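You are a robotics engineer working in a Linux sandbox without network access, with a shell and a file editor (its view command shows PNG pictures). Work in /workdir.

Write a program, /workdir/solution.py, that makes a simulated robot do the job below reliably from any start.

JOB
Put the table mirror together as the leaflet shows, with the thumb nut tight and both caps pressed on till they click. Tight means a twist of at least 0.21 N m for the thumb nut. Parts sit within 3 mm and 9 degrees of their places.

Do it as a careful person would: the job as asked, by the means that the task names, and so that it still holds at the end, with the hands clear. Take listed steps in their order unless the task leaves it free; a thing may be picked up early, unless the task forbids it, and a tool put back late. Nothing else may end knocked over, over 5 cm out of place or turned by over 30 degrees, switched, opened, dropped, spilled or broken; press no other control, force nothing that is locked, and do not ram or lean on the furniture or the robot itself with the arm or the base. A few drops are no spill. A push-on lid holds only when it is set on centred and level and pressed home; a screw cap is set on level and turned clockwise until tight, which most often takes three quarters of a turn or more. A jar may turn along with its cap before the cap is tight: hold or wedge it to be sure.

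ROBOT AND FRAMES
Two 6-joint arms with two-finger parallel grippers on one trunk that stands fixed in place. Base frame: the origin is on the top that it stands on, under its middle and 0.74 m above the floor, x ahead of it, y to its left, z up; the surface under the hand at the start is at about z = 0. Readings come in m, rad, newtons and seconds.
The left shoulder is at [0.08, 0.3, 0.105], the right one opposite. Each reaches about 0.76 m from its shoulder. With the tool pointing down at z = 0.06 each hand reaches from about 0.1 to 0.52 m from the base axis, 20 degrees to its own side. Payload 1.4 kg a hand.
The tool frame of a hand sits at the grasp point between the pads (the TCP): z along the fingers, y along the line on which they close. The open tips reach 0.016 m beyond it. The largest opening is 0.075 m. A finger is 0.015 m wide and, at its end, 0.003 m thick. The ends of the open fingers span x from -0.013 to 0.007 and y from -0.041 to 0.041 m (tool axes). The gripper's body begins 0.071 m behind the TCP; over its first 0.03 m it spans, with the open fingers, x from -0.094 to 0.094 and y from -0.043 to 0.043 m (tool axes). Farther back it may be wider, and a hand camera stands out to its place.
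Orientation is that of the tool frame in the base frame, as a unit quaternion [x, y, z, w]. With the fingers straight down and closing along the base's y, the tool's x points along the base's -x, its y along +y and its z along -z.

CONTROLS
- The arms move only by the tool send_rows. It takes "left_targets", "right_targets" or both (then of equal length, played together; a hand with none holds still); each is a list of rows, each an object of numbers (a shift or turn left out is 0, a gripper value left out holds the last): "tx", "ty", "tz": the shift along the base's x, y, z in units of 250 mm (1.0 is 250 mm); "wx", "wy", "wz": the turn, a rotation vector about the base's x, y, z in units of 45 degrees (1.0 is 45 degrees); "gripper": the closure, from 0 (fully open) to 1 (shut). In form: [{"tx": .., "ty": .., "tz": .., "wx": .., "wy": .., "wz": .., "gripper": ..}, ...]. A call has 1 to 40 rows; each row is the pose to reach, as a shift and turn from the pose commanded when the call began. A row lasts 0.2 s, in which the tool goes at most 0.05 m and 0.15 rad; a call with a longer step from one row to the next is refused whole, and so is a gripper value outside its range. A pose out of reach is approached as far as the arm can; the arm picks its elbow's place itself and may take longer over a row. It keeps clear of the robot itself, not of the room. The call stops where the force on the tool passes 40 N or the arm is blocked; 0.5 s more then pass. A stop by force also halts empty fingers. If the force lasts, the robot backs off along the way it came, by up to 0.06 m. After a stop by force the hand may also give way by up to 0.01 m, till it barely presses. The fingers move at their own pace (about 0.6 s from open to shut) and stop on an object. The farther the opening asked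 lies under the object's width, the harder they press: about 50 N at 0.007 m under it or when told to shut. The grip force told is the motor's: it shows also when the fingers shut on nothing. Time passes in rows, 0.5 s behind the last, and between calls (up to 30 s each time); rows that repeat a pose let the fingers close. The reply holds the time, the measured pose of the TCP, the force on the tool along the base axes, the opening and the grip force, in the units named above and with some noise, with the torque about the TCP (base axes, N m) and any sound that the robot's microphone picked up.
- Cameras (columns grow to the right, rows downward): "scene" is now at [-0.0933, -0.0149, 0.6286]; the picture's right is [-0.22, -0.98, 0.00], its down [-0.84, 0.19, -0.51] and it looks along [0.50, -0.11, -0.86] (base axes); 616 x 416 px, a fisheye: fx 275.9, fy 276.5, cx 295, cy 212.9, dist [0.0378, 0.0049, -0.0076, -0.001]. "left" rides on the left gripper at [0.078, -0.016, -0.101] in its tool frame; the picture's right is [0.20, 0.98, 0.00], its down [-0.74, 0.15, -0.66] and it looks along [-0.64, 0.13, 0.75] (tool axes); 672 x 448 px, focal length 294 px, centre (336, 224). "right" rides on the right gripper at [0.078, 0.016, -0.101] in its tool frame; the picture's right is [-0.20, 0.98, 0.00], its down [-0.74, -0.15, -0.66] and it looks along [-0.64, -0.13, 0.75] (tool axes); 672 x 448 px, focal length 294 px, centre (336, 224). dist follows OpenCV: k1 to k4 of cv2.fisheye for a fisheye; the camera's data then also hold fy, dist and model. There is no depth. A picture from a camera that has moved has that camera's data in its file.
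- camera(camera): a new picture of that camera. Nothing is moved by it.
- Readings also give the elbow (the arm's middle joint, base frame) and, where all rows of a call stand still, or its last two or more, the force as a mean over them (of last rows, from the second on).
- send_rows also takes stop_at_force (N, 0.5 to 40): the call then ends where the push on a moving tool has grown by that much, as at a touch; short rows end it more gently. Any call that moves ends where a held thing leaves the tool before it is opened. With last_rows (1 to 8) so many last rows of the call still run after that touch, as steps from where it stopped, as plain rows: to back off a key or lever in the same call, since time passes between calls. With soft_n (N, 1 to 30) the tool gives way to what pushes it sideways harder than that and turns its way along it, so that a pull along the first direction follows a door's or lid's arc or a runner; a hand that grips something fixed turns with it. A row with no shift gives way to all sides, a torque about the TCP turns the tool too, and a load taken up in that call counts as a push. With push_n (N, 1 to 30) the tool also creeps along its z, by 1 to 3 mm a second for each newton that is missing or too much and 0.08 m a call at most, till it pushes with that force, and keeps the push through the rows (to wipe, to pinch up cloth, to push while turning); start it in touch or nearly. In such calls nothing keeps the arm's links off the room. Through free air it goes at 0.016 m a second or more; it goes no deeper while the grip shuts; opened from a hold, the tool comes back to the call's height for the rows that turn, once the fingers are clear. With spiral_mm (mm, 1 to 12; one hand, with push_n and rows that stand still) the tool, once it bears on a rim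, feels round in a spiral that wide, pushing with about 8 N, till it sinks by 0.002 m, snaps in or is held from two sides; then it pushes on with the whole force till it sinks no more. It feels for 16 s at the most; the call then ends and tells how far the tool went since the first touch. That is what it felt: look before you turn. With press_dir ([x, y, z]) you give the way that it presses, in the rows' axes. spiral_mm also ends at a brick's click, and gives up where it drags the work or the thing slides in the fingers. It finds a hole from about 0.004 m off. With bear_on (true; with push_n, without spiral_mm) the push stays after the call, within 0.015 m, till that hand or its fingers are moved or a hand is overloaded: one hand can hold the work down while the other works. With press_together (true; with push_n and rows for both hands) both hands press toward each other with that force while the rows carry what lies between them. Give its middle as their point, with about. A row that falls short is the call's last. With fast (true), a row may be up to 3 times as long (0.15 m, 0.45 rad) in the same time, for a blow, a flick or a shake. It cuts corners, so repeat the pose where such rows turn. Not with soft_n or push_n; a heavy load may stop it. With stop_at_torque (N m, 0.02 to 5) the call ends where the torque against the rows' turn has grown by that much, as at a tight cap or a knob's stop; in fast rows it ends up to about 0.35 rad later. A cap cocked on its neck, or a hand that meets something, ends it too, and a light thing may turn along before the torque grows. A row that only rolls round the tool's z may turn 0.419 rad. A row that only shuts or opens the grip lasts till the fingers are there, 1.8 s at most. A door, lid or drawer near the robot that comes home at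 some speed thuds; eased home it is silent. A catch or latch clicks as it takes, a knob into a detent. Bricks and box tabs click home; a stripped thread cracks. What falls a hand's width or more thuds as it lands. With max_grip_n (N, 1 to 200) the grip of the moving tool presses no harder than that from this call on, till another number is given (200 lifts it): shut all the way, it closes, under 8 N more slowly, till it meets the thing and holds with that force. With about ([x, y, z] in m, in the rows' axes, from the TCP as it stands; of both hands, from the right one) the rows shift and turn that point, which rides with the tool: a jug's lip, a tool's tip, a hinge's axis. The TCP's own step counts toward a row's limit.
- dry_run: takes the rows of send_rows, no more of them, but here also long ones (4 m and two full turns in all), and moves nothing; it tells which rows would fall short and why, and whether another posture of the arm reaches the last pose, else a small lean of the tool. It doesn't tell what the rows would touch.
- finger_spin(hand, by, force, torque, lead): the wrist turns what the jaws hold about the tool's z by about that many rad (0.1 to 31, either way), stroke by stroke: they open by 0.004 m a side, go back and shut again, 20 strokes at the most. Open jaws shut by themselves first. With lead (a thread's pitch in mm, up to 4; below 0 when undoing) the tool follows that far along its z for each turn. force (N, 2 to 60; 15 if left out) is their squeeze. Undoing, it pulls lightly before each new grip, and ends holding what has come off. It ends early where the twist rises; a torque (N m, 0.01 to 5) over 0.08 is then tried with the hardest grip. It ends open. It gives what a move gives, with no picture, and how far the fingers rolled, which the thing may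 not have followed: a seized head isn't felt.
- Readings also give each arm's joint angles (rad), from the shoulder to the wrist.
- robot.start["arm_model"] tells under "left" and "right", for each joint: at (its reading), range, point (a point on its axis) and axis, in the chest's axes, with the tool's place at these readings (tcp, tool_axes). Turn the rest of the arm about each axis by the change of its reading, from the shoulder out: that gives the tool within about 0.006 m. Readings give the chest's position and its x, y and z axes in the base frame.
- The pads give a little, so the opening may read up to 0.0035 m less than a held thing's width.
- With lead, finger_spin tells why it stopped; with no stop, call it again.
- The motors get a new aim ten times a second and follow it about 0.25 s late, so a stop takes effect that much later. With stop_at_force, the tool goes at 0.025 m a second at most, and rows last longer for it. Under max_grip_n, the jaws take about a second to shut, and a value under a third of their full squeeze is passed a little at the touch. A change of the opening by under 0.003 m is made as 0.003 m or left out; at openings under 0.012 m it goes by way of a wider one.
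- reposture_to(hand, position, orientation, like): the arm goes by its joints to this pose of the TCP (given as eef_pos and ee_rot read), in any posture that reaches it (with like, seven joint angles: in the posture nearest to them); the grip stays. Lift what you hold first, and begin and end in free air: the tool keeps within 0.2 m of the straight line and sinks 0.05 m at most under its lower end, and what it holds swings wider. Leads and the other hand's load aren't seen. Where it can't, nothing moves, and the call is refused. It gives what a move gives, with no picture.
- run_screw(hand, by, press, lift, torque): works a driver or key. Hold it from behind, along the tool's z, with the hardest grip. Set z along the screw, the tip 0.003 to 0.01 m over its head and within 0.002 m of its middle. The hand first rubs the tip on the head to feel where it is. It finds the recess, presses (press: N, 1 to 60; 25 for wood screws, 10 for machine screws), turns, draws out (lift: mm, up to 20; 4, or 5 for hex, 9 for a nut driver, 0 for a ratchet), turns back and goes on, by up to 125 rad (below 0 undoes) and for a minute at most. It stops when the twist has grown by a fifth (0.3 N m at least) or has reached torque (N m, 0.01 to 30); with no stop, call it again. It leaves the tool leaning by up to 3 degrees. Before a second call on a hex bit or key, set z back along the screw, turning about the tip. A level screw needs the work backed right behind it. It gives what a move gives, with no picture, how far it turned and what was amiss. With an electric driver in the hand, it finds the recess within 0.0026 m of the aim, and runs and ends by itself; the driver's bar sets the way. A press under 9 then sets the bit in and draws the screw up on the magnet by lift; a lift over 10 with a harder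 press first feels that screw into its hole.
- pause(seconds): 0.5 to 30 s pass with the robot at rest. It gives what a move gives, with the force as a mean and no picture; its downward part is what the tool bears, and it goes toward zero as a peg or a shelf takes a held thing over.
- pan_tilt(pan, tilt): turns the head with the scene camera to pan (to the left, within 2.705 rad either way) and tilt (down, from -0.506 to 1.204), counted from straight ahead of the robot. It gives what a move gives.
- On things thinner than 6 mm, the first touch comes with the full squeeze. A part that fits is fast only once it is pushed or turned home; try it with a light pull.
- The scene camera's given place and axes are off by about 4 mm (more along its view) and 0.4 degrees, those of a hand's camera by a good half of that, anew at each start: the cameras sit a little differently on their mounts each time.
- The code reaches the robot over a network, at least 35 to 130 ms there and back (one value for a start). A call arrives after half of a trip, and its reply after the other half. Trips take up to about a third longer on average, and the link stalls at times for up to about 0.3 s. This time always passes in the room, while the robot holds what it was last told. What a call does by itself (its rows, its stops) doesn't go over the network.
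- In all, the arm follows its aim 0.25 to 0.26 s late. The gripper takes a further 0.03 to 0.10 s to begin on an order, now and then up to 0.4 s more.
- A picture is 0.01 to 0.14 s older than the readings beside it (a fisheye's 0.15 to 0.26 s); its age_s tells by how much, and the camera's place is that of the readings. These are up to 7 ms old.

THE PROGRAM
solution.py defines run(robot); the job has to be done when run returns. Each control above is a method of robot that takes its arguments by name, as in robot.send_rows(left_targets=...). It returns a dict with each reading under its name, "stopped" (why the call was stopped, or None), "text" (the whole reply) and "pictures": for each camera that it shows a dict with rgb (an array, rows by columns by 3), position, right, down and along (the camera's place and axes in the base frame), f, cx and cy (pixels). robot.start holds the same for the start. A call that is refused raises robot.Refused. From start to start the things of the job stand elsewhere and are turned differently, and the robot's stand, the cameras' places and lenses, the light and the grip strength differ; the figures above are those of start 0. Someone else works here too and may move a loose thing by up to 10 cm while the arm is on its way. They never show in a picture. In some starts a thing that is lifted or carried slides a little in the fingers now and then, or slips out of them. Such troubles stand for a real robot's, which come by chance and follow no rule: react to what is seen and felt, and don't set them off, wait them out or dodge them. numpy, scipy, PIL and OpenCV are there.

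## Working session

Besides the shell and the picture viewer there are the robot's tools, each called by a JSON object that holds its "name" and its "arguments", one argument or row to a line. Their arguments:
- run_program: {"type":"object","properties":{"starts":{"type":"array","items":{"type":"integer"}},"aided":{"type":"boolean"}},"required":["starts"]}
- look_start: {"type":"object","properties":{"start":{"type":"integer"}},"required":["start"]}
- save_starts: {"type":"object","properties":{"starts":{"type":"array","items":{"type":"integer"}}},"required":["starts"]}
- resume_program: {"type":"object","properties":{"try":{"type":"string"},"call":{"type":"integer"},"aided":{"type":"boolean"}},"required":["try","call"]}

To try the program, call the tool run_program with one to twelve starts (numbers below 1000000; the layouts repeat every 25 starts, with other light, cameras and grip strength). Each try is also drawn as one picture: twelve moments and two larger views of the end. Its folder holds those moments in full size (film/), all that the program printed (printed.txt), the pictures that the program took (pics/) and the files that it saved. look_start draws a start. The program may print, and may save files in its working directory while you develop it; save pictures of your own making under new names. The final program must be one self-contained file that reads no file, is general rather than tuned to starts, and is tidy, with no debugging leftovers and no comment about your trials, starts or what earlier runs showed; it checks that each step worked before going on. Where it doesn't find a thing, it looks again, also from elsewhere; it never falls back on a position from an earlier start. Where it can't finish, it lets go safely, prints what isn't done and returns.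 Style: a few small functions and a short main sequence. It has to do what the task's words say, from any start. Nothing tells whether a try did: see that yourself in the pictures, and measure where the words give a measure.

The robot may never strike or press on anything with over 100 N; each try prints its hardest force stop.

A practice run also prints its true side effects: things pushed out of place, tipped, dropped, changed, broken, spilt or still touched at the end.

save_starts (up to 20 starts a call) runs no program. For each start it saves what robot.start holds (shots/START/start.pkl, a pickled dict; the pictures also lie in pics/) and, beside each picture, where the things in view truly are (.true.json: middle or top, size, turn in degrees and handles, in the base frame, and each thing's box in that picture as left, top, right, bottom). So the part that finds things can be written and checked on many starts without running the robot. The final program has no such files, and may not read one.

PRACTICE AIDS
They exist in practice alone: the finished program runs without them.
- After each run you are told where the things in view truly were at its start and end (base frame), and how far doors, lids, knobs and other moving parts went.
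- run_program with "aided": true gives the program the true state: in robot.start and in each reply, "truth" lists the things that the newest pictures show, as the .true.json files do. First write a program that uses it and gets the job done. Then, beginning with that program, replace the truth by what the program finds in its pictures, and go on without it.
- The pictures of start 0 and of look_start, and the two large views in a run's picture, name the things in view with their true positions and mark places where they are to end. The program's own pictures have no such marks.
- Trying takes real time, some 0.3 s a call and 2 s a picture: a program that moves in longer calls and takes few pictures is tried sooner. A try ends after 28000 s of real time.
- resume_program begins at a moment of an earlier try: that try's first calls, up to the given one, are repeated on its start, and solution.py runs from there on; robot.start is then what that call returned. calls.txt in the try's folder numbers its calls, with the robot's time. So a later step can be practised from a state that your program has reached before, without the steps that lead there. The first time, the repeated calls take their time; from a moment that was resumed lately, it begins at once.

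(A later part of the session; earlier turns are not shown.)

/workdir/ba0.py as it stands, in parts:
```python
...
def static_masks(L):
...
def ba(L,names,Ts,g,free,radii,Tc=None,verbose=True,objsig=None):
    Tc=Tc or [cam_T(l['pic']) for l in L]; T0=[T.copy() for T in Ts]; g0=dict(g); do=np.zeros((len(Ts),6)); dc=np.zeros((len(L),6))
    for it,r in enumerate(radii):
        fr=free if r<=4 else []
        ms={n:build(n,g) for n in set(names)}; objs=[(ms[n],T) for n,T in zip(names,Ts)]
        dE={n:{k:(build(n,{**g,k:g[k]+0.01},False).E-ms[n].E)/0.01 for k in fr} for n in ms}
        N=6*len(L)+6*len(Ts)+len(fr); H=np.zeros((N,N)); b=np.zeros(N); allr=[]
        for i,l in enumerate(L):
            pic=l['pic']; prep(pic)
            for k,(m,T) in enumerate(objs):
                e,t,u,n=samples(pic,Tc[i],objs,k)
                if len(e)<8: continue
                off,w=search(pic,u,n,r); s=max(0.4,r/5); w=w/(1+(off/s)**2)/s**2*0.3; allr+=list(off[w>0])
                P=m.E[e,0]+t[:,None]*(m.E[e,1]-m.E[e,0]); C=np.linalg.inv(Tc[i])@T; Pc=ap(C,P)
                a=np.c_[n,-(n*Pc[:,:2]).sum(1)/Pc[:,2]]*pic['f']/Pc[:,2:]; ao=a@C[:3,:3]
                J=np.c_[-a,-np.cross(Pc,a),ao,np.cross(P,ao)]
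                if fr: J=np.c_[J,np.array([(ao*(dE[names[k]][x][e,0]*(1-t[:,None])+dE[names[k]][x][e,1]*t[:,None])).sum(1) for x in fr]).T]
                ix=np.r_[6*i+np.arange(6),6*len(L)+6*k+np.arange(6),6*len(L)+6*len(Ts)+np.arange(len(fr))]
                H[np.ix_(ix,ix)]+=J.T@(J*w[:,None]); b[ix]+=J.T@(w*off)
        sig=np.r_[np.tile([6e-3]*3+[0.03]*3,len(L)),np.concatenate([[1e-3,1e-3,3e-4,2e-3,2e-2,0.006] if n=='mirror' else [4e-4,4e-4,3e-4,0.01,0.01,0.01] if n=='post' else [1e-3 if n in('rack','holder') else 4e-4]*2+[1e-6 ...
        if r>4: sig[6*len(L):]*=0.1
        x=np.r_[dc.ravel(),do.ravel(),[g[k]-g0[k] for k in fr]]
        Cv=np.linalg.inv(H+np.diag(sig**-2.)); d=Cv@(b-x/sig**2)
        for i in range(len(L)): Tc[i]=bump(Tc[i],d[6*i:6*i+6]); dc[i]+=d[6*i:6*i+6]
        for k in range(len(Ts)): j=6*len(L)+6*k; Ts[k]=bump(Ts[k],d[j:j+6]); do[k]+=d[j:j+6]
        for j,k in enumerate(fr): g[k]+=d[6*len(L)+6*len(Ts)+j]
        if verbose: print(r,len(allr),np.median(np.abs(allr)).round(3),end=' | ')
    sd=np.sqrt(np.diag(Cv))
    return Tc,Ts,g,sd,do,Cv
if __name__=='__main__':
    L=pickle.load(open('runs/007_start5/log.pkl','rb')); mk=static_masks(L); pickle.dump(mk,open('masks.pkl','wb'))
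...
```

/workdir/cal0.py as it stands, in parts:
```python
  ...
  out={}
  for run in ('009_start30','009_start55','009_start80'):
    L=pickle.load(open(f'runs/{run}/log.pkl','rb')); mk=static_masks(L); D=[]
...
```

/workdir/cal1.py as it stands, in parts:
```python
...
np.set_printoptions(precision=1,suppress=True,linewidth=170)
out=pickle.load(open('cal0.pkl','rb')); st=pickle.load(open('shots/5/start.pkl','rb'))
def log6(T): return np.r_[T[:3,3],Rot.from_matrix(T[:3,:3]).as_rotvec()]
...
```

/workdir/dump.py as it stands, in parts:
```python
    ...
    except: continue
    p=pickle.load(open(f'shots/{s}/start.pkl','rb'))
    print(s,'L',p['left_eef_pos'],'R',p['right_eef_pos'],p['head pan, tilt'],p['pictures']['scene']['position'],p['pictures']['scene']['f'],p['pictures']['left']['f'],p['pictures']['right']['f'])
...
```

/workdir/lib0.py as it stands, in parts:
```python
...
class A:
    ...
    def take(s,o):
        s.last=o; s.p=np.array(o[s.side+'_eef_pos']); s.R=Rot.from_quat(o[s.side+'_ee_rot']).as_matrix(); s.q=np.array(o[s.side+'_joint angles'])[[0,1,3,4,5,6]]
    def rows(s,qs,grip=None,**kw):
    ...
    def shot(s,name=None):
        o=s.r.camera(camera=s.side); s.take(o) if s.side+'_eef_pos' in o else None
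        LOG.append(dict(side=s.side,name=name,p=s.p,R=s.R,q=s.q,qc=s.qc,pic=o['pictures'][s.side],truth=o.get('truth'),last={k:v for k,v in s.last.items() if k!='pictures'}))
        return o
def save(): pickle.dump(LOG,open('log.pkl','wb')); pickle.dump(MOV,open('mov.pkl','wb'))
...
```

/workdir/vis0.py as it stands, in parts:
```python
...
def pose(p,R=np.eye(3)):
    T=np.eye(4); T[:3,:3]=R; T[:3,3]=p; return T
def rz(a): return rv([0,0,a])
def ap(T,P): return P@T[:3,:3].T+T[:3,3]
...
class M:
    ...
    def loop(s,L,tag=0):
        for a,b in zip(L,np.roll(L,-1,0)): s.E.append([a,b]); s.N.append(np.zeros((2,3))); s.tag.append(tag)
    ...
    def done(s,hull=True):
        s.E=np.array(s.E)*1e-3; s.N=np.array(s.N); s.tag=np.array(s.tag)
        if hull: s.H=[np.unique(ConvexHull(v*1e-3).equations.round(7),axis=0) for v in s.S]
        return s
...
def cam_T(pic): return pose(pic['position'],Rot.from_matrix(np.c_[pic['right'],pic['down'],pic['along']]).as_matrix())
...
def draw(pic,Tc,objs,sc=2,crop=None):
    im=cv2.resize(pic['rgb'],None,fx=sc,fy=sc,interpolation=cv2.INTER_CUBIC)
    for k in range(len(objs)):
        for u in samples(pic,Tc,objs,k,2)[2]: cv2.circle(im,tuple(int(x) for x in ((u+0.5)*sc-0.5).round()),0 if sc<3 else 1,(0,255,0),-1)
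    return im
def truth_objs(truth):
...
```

View /tmp/a.png

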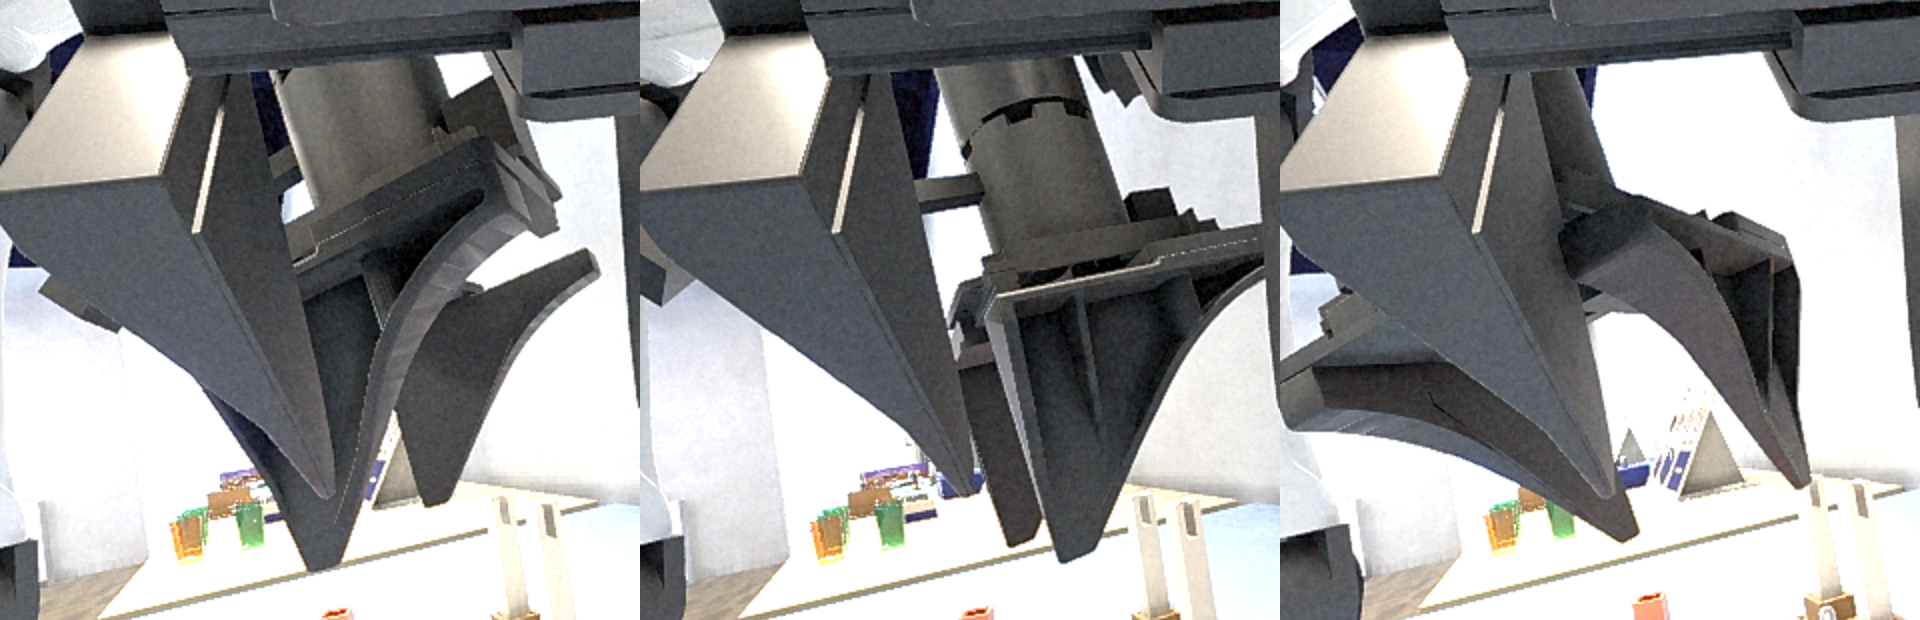

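```bash
cd /workdir; df -h . | tail -1; python3 - <<'E'
import vis0,ba0,pickle,json
from ba0 import *
old=vis0.build
def build(name,g,hull=True):
    m=M(); G_=type('G',(),g)
    if name=='hand':
        for s in (-1,1):
            h=37.45
            P=[(5,h+G_.t2,-50),(5,h+G_.t1b,-22)],[(5,h+G_.t1,-10),(5,h+G_.t0,9)],[(G_.x0,h+2.2,G_.z0),(G_.x0,h+0.2,G_.z0)],[(2,h,G_.z1),(-5,h,G_.z2)],[(G_.a0,h,8),(G_.a1,h,-10)],[(G_.a1,h,-10),(G_.a2,h,-30)]
            for a,b in P: m.E.append(np.array([a,b])*[1,s,1]); m.N.append(np.zeros((2,3))); m.tag.append(0)
        return m.done(hull)
    if name=='leaflet':
        m.loop(np.array([[-G_.lw,G_.ly0,G_.lz0],[G_.lw,G_.ly0,G_.lz0],[G_.lw,G_.ly1,G_.lz1],[-G_.lw,G_.ly1,G_.lz1]])); return m.done(hull)
    return old(name,g,hull)
ba0.build=build
L=[];Tc=[]
for s in range(25):
    st=pickle.load(open(f'shots/{s}/start.pkl','rb'))
    for side in ('left','right'):
        pic=st['pictures'][side]; L.append(dict(pic=pic,side=side)); Tc.append(np.linalg.inv(pose(st[side+'_eef_pos'],Rot.from_quat(st[side+'_ee_rot']).as_matrix()))@cam_T(pic))
for k in (0,1):
    X=np.array([np.r_[T[:3,3]*1e3,np.degrees(Rot.from_matrix(Tc[k][:3,:3].T@T[:3,:3]).as_rotvec())] for T in Tc[k::2]]); print('given',X.mean(0),X.std(0))
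g=dict(t2=22.5,t1b=9,t1=6.5,t0=3,x0=4,z0=13,z1=13,z2=12.5,a0=-9,a1=-19,a2=-35)
src=open('ba0.py').read().split("if __name__")[0].replace("[6e-3]*3+[0.03]*3","[1.5e-3]*3+[0.004]*3").replace("if r>4: sig","sig[6*len(L):6*len(L)+6]=1e-7\n        if r>4: sig").replace("r<=4","r<=9")
exec(src); build=ba0.build
T0=[T.copy() for T in Tc]
Tc,Ts,g,sd,do,_=ba(L,['hand'],[np.eye(4)],g,list(g),[10,10,8,8,6,6,4,4,4,3,3,2,2,2],Tc)
print({k:round(float(v),2) for k,v in g.items()})
for k in (0,1):
    X=np.array([np.r_[(T-U)[:3,3]*1e3,np.degrees(Rot.from_matrix(U[:3,:3].T@T[:3,:3]).as_rotvec())] for T,U in zip(Tc[k::2],T0[k::2])]); print('corr',X.mean(0),X.std(0))
print(sd[:6]*1e3)
ims=[draw(L[i]['pic'],Tc[i],[(build('hand',g),np.eye(4))],2)[280:720,250:1200] for i in (0,1,8,9)]
Image.fromarray(np.vstack([np.hstack(ims[:2]),np.hstack(ims[2:])])).save('/tmp/a.png')
D=pickle.load(open('cal0.pkl','rb'))['009_start30']; L=pickle.load(open('runs/009_start30/log.pkl','rb')); mk=static_masks(L)
ok=[i for i,d in enumerate(D) if d['fr']>0.7]; L=[L[i] for i in ok]
for l in L: l['pic']['mask']=mk[l['side']]
exec(open('ba0.py').read().split("if __name__")[0].replace("[6e-3]*3+[0.03]*3","[3e-4]*3+[0.001]*3").replace("r<=4","r<=19").replace("np.full(len(fr),2.0)","np.full(len(fr),20.0)")); build=ba0.build
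g=dict(lw=210,ly0=-96,lz0=2,ly1=0,lz1=265)
Tc,Ts,g,sd,do,_=ba(L,['leaflet'],[pose([0.636,0.029,0],rz(np.radians(-92)))],g,list(g),[16,12,10,8,8,6,6,4,4,4,3,3,2,2,2],[D[i]['Tc'] for i in ok]); print(g,do)
E
```

```text
/dev/vda        252G  1.9G   80G   3% /
given [ 78.3 -16.1 -99.6  -0.2  -0.   -0. ] [0.6 0.6 0.2 0.1 0.1 0.1]
given [  78.3   16.  -100.9   -0.1   -0.     0. ] [1.2 1.1 0.2 0.1 0.  0.1]
10 5525 3.958 | 10 5791 2.06 | 8 5781 1.391 | 8 5859 0.713 | 6 5836 0.498 | 6 5837 0.362 | 4 5803 0.327 | 4 5997 0.209 | 4 5943 0.175 | 3 5930 0.162 | 3 5948 0.133 | 2 5935 0.127 | 2 5945 0.106 | 2 5936 0.101 | {'t2': 22.6, 't1b': 10.87, 't1': 6.53, 't0': 3.13, 'x0': 4.73, 'z0': 14.0, 'z1': 14.71, 'z2': 14.66, 'a0': -13.44, 'a1': -26.37, 'a2': -40.48}
corr [-2.1  0.3 -0.8 -0.1  0.1  0. ] [1.4 1.7 1.8 0.1 0.1 0.1]
corr [-1.8 -0.3  0.4 -0.  -0.1  0.1] [2.1 1.6 2.3 0.1 0.1 0.1]
[0.5 0.3 0.3 2.3 3.2 1.7]
16 6319 2.031 | 12 6397 0.826 | 10 6515 0.67 | 8 6558 0.598 | 8 6724 0.519 | 6 6747 0.465 | 6 6801 0.359 | 4 6809 0.265 | 4 6830 0.075 | 4 6832 0.072 | 3 6821 0.072 | 3 6821 0.068 | 2 6817 0.068 | 2 6816 0.063 | 2 6817 0.063 | {'lw': np.float64(210.45077091458717), 'ly0': np.float64(-96.28954643252233), 'lz0': np.float64(4.918569283619808), 'ly1': np.float64(54.26682600256495), 'lz1': np.float64(265.18786272836024)} [[-0.  0.  0. -0. -0.  0.]]
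```

View /tmp/a.png

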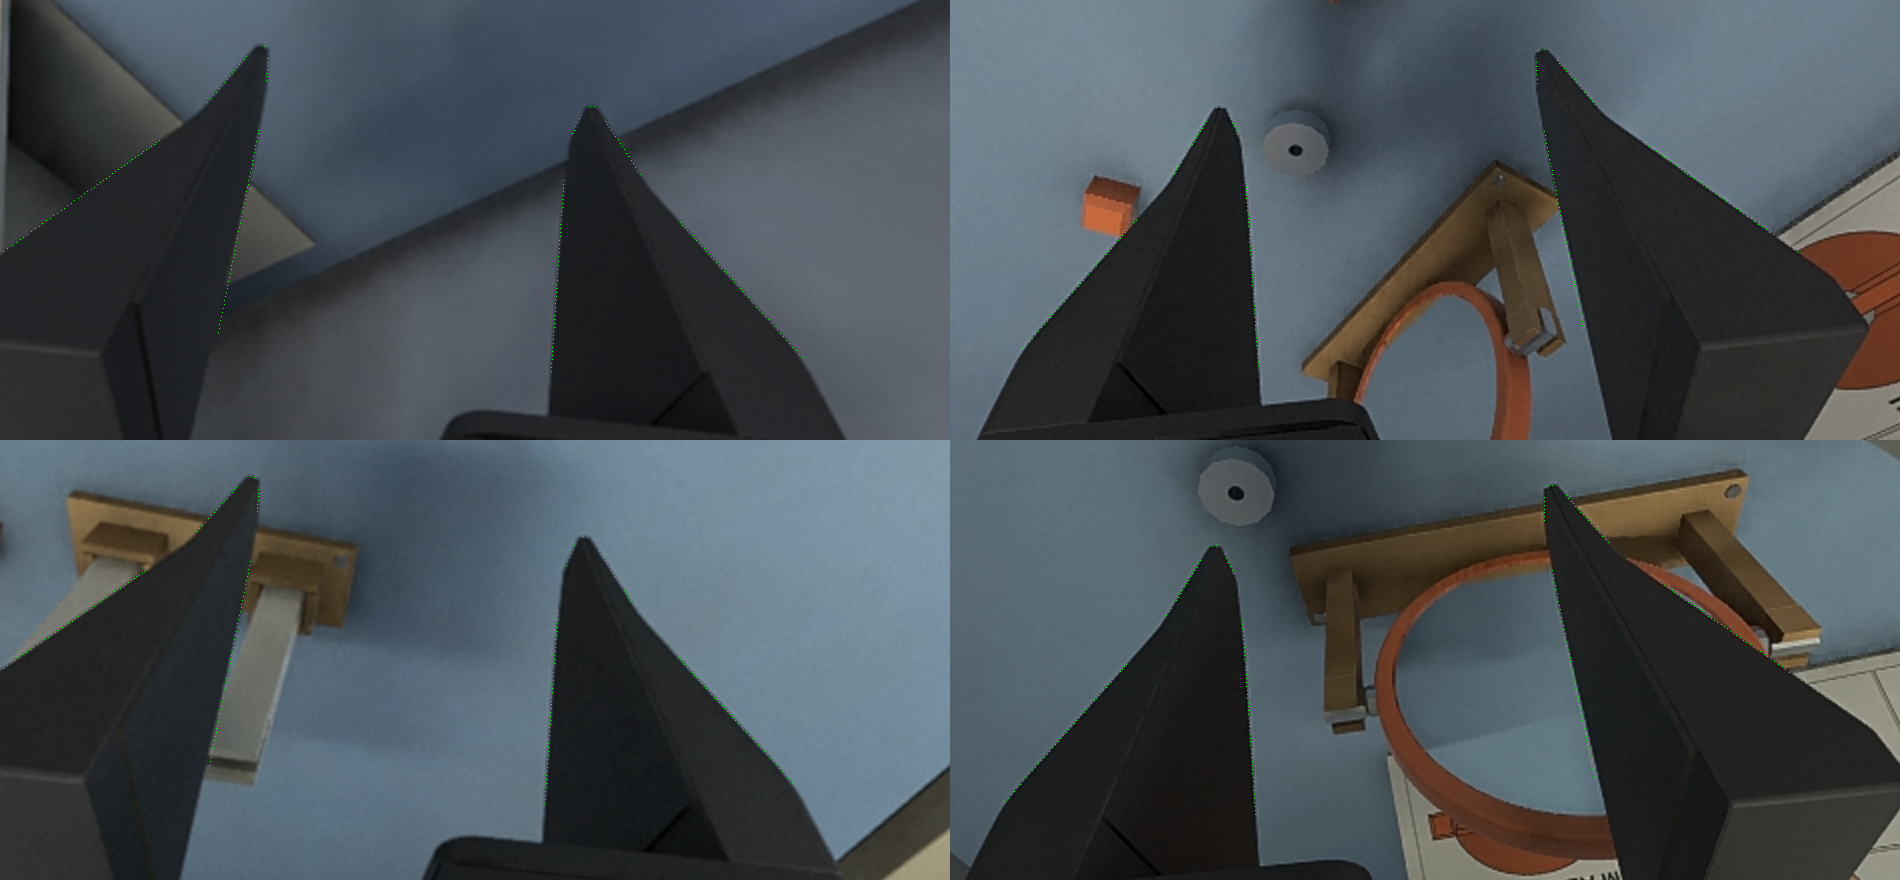

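```bash
cd /workdir
cat > /tmp/col.py <<'E'
import pickle,json,sys
sys.path.insert(0,'/workdir')
from vis0 import *
np.set_printoptions(precision=2,suppress=True,linewidth=170)
def fish(pic,Pc):
    r=np.linalg.norm(Pc[:,:2],axis=1); t=np.arctan2(r,Pc[:,2]); k=pic['dist']; d=t*(1+k[0]*t**2+k[1]*t**4+k[2]*t**6+k[3]*t**8)
    return Pc[:,:2]*(d/r)[:,None]*[pic['f'],pic['fy']]+[pic['cx']-.5,pic['cy']-.5]
pts=dict(foot=[[30,0,10],[-30,0,10],[0,30,10]],column=[[0,0,25],[0,0,30]],crossbar=[[30,0,5],[-30,0,5]],post=[[0,0,50],[0,0,70]],nut=[[8,0,15],[-8,0,15],[0,8,15],[0,-8,15]],cap=[[0,0,10]],rack=[[30,0,5],[-30,0,5],[0,0,5]],holder=[[0,0,5]],leaflet=[[x,-96+150*t,5+260*t] for x in(-150,-70,0,70,150) for t in (0.05,0.33,0.6,0.93)],wall=[[x,150,330] for x in (-100,0,100)])
out={k:[] for k in pts}; tab=[]
for s in range(25):
    st=pickle.load(open(f'/workdir/shots/{s}/start.pkl','rb')); pic=st['pictures']['scene']; tr=json.load(open(f'/workdir/shots/{s}/pics/000_scene.true.json'))['things']
    im=np.log(cv2.GaussianBlur(pic['rgb'].astype(np.float32),(0,0),0.7)+4); F=np.dstack([im[...,0]-im[...,1],im[...,2]-im[...,1],im[...,1]]); C=np.linalg.inv(cam_T(pic))
    def at(P):
        u=fish(pic,ap(C,P)).round().astype(int); u=u[(u>=0).all(1)&(u<[616,416]).all(1)]; return F[u[:,1],u[:,0]]
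    g=np.array([[x,y,0] for x in np.arange(0.1,0.45,0.02) for y in np.arange(-0.2,0.15,0.02)]); T=at(g); t=np.median(T,0); tab.append(np.r_[t,np.percentile(T,25,axis=0)-t,np.percentile(T,75,axis=0)-t])
    O=truth_objs(tr)+[(n,pose([*x['centre'][:2],0],rz(np.radians(x['yaw'])))) for x in tr if x['name']=='leaflet' for n in ('leaflet','wall')]
    for n,T in O:
        if n in pts:
            v=at(ap(T,np.array(pts[n])*1e-3))
            if len(v): out[n].append(np.median(v,0)-t)
print('table',np.percentile(tab,[0,50,100],axis=0))
for n,v in out.items(): print(n,*np.percentile(v,[5,20,50,80,95],axis=0).T)
print({(tuple(p['dist']),p['cx'],p['cy'],p['fy']) for p in (pickle.load(open(f'/workdir/shots/{s}/start.pkl','rb'))['pictures']['scene'] for s in range(25))}.__len__())
E
python3 /tmp/col.py
```

```text
table [[-0.2   0.03  4.64 -0.01 -0.15 -0.13  0.01  0.    0.04]
 [-0.14  0.09  4.94 -0.01 -0.01 -0.09  0.02  0.01  0.05]
 [-0.06  0.17  5.1  -0.01 -0.   -0.05  0.15  0.01  0.07]]
foot [0.65 0.69 0.72 0.73 0.75] [-0.6  -0.58 -0.57 -0.55 -0.49] [-0.59 -0.24 -0.18 -0.15 -0.09]
column [0.1  0.11 0.15 0.16 0.17] [-0.19 -0.18 -0.16 -0.14 -0.12] [-0.22 -0.05  0.02  0.23  0.4 ]
crossbar [0.59 0.64 0.68 0.71 0.73] [-0.58 -0.56 -0.51 -0.45 -0.39] [-0.46 -0.29 -0.2  -0.1  -0.05]
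post [0.11 0.12 0.13 0.15 0.19] [-0.17 -0.16 -0.14 -0.12 -0.11] [-0.18 -0.11 -0.04  0.04  0.08]
nut [0.02 0.05 0.07 0.1  0.11] [-0.1  -0.08 -0.05 -0.01  0.01] [-0.65 -0.45 -0.29 -0.13  0.02]
cap [0.48 0.63 0.67 0.71 0.74] [-0.54 -0.51 -0.48 -0.4  -0.25] [-0.85 -0.58 -0.4  -0.17 -0.08]
rack [0.26 0.37 0.42 0.48 0.5 ] [-0.55 -0.52 -0.47 -0.4  -0.21] [-1.   -0.83 -0.71 -0.44 -0.38]
holder [0.34 0.35 0.36 0.37 0.38] [-0.5  -0.49 -0.48 -0.47 -0.46] [-0.36 -0.3  -0.25 -0.17 -0.16]
leaflet [0.15 0.15 0.16 0.17 0.17] [-0.18 -0.17 -0.17 -0.15 -0.14] [-0.23 -0.18 -0.06 -0.02  0.03]
wall [0.07 0.08 0.09 0.1  0.11] [-0.07 -0.07 -0.05 -0.04 -0.03] [-0.47 -0.39 -0.28 -0.24 -0.15]
1
```

```bash
cd /workdir; ls -la; wc -l *.py; cat kin.py lib0.py
```

```text
total 932
drwxr-xr-x  6 agent agent   4096 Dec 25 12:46 .
drwxr-xr-x 22 root  root    4096 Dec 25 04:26 ..
-rw-r--r--  1 agent agent   7236 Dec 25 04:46 ba0.pkl
-rw-r--r--  1 agent agent   3722 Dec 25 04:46 ba0.py
-rw-r--r--  1 agent agent 250168 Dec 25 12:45 cal0.pkl
-rw-r--r--  1 agent agent   2340 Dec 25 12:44 cal0.py
-rw-r--r--  1 agent agent   2329 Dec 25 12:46 cal1.py
-rw-r--r--  1 agent agent    513 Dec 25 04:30 dump.py
-rw-r--r--  1 agent agent   1396 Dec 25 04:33 kin.py
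-rw-r--r--  1 agent agent   4941 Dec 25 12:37 lib0.py
-rw-r--r--  1 agent agent 602341 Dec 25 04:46 masks.pkl
-rw-r--r--  1 agent agent   1187 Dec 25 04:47 ov.py
drwxr-xr-x  2 agent agent   4096 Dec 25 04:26 pics
drwxr-xr-x 13 agent agent   4096 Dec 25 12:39 runs
-rw-r--r--  1 agent agent    624 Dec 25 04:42 sheet.py
drwxr-xr-x 27 agent agent   4096 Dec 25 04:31 shots
-rw-r--r--  1 agent agent   9087 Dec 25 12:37 solution.py
drwxr-xr-x  3 agent agent   4096 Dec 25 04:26 start0
-rw-r--r--  1 agent agent   7097 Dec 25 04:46 vis0.py
   56 ba0.py
   37 cal0.py
   35 cal1.py
    7 dump.py
   30 kin.py
   97 lib0.py
   18 ov.py
   10 sheet.py
  110 solution.py
  117 vis0.py
  517 total
import numpy as np, pickle
from scipy.spatial.transform import Rotation as Rot
def rv(w):
    return Rot.from_rotvec(w).as_matrix()
class Kin:
    def __init__(s,start,side):
        m=start['arm_model'][side]; k=[0,1,3,4,5,6]
        s.q0=np.array(m['at'])[k]; s.lim=np.array(m['range'])[k]
        c=np.array(start['chest position'])
        s.pt=np.array(m['point'])[k]+c; s.ax=np.array(m['axis'])[k]; s.ax/=np.linalg.norm(s.ax,axis=1)[:,None]
        s.p0=np.array(m['tcp'])+c; s.R0=Rot.from_matrix(np.array(m['tool_axes']).T).as_matrix()
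    def fk(s,q,jac=False):
        R=np.eye(3); t=np.zeros(3); P=[];Ax=[]
        for i in range(6):
            P.append(R@s.pt[i]+t); Ax.append(R@s.ax[i])
            Ri=rv(s.ax[i]*(q[i]-s.q0[i])); t=t+R@(s.pt[i]-Ri@s.pt[i]); R=R@Ri
        p=R@s.p0+t; Rt=R@s.R0
        if jac:
            P=np.array(P);Ax=np.array(Ax)
            return p,Rt,np.vstack([np.cross(Ax,p-P).T,Ax.T]),P
        return p,Rt
    def ik(s,p,R,q=None):
        q=np.array(s.q0 if q is None else q)
        for it in range(60):
            pp,RR,J,_=s.fk(q,True)
            e=np.r_[p-pp,Rot.from_matrix(R@RR.T).as_rotvec()]
            if np.abs(e).max()<1e-5: break
            dq=np.linalg.solve(J.T@J+1e-5*np.eye(6),J.T@e); q=q+dq*min(1,0.4/np.abs(dq).max())
        ok=np.abs(e).max()<1e-3
        return q,(min((q-s.lim[:,0]).min(),(s.lim[:,1]-q).min()) if ok else -9)
import numpy as np, pickle
from scipy.spatial.transform import Rotation as Rot
def rv(w):
    return Rot.from_rotvec(w).as_matrix()
class Kin:
    def __init__(s,start,side):
        m=start['arm_model'][side]; k=[0,1,3,4,5,6]
        s.q0=np.array(m['at'])[k]; s.lim=np.array(m['range'])[k]
        c=np.array(start['chest position'])
        s.pt=np.array(m['point'])[k]+c; s.ax=np.array(m['axis'])[k]; s.ax/=np.linalg.norm(s.ax,axis=1)[:,None]
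        s.p0=np.array(m['tcp'])+c; s.R0=Rot.from_matrix(np.array(m['tool_axes']).T).as_matrix()
    def fk(s,q,jac=False):
        R=np.eye(3); t=np.zeros(3); P=[];Ax=[]
        for i in range(6):
            P.append(R@s.pt[i]+t); Ax.append(R@s.ax[i])
            Ri=rv(s.ax[i]*(q[i]-s.q0[i])); t=t+R@(s.pt[i]-Ri@s.pt[i]); R=R@Ri
        p=R@s.p0+t; Rt=R@s.R0
        if jac:
            P=np.array(P);Ax=np.array(Ax)
            return p,Rt,np.vstack([np.cross(Ax,p-P).T,Ax.T]),P
        return p,Rt
    def ik(s,p,R,q=None):
        q=np.array(s.q0 if q is None else q)
        for it in range(60):
            pp,RR,J,_=s.fk(q,True)
            e=np.r_[p-pp,Rot.from_matrix(R@RR.T).as_rotvec()]
            if np.abs(e).max()<1e-5: break
            dq=np.linalg.solve(J.T@J+1e-5*np.eye(6),J.T@e); q=q+dq*min(1,0.4/np.abs(dq).max())
        ok=np.abs(e).max()<1e-3
        return q,(min((q-s.lim[:,0]).min(),(s.lim[:,1]-q).min()) if ok else -9)
DOWN=Rot.from_quat([0,1,0,0])
def ori(yaw=0,pitch=0,roll=0):
    return (Rot.from_euler('z',yaw,degrees=True)*Rot.from_euler('y',-pitch,degrees=True)*DOWN*Rot.from_euler('z',roll,degrees=True)).as_matrix()
LOG=[];MOV=[]
class A:
    def __init__(s,robot,side):
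        s.r=robot; s.side=side; s.K=Kin(robot.start,side); s.take(robot.start); s.qc=s.q.copy(); s.dir=np.zeros(6)
    def take(s,o):
        s.last=o; s.p=np.array(o[s.side+'_eef_pos']); s.R=Rot.from_quat(o[s.side+'_ee_rot']).as_matrix(); s.q=np.array(o[s.side+'_joint angles'])[[0,1,3,4,5,6]]
    def rows(s,qs,grip=None,**kw):
        p0,R0=s.K.fk(s.qc); rows=[]
        for q in qs:
            p,R=s.K.fk(q); d=p-p0; w=Rot.from_matrix(R@R0.T).as_rotvec()
            row=dict(zip(['tx','ty','tz','wx','wy','wz'],[*map(float,d/0.25),*map(float,w/(np.pi/4))]))
            if grip is not None: row['gripper']=grip
            rows.append(row)
        o=s.r.send_rows(**{s.side+'_targets':rows},**kw)
        q_before=s.q; s.take(o); 
        MOV.append(dict(side=s.side,qc0=s.qc,qs=np.array(qs),q0=q_before,q=s.q,p=s.p,R=s.R,F=o[s.side+'_ft_force'],M=o[s.side+'_moment'],t=o['t'],stopped=o['stopped'],text=o['text']))
        s.qc=np.array(qs[-1])
        if o['stopped'] or 'out of reach' in o['text']: print('!!',o['stopped'],o['text'])
        return o
    def goq(s,q,hold=0,step=0.035,**kw):
        for n in range(1,41):
            qs=[s.qc+(q-s.qc)*i/n for i in range(n+1)]; P=[s.K.fk(x) for x in qs]
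            if all(np.linalg.norm(a[0]-b[0])<step and Rot.from_matrix(a[1]@b[1].T).magnitude()<0.14 for a,b in zip(P,P[1:])): break
        return s.rows(qs[1:]+[q]*hold,**kw)
    def go(s,p,R,**kw):
        q,m=s.K.ik(np.array(p),R,s.qc)
        if m<0.01: print('UNREACHABLE',p,m,q); return
        return s.goq(q,**kw)
    def shot(s,name=None):
        o=s.r.camera(camera=s.side); s.take(o) if s.side+'_eef_pos' in o else None
        LOG.append(dict(side=s.side,name=name,p=s.p,R=s.R,q=s.q,qc=s.qc,pic=o['pictures'][s.side],truth=o.get('truth'),last={k:v for k,v in s.last.items() if k!='pictures'}))
        return o
def save(): pickle.dump(LOG,open('log.pkl','wb')); pickle.dump(MOV,open('mov.pkl','wb'))
DB=np.array([6,8.4,15.6,19,11,12.4])*1e-3
def goc(s,q,n=1,**kw):
    for i in range(n):
        e=q-s.q; mv=np.abs(e)>0.002
        if i and not mv.any(): break
        lag=s.qc-s.q
        qc=np.where(mv,q+np.sign(e)*np.where((np.sign(lag)==np.sign(e))&(i>0),np.maximum(np.abs(lag),DB*0.7),DB),s.qc)
        qc=np.clip(qc,s.K.lim[:,0]+0.005,s.K.lim[:,1]-0.005)
        o=s.goq(qc,**kw)
    return o
def to(s,p,R,n=1,**kw):
    q,m=s.K.ik(np.array(p),R,s.q)
    if m<0.01: print('UNREACHABLE',p,m,q); return
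    return goc(s,q,n,**kw)
A.goc=goc; A.to=to
def rad(s,p):
    return np.degrees(np.arctan2(p[1]-(0.3 if s.side=='left' else -0.3),p[0]-0.06))
def view(s,P,zmin,pitch,roll,name,safe=0.21,dyaw=0):
    P=np.array(P,float); al=np.array([-0.5,0.11*(1 if s.side=='left' else -1),0.86]); cam=np.array([0.078,-0.016*(1 if s.side=='left' else -1),-0.101])
    R=ori(rad(s,P)+dyaw,0,roll); R=rv(-np.radians(pitch)*np.array([-np.sin(np.radians(rad(s,P))),np.cos(np.radians(rad(s,P))),0]))@R
    for D in np.arange(0.1,0.5,0.005):
        p=P-R@(al*D+cam)
        if p[2]>=zmin: break
    q,m=s.K.ik(p,R,s.q)
    if m<0.02: print('no view',name,pitch,roll); return
    s.goc(q); s.shot(name)
A.view=view
import threading,os,sys
def watchdog(sec):
    def bye(): print('WATCHDOG',flush=True); os._exit(1)
    t=threading.Timer(sec,bye); t.daemon=True; t.start()
```

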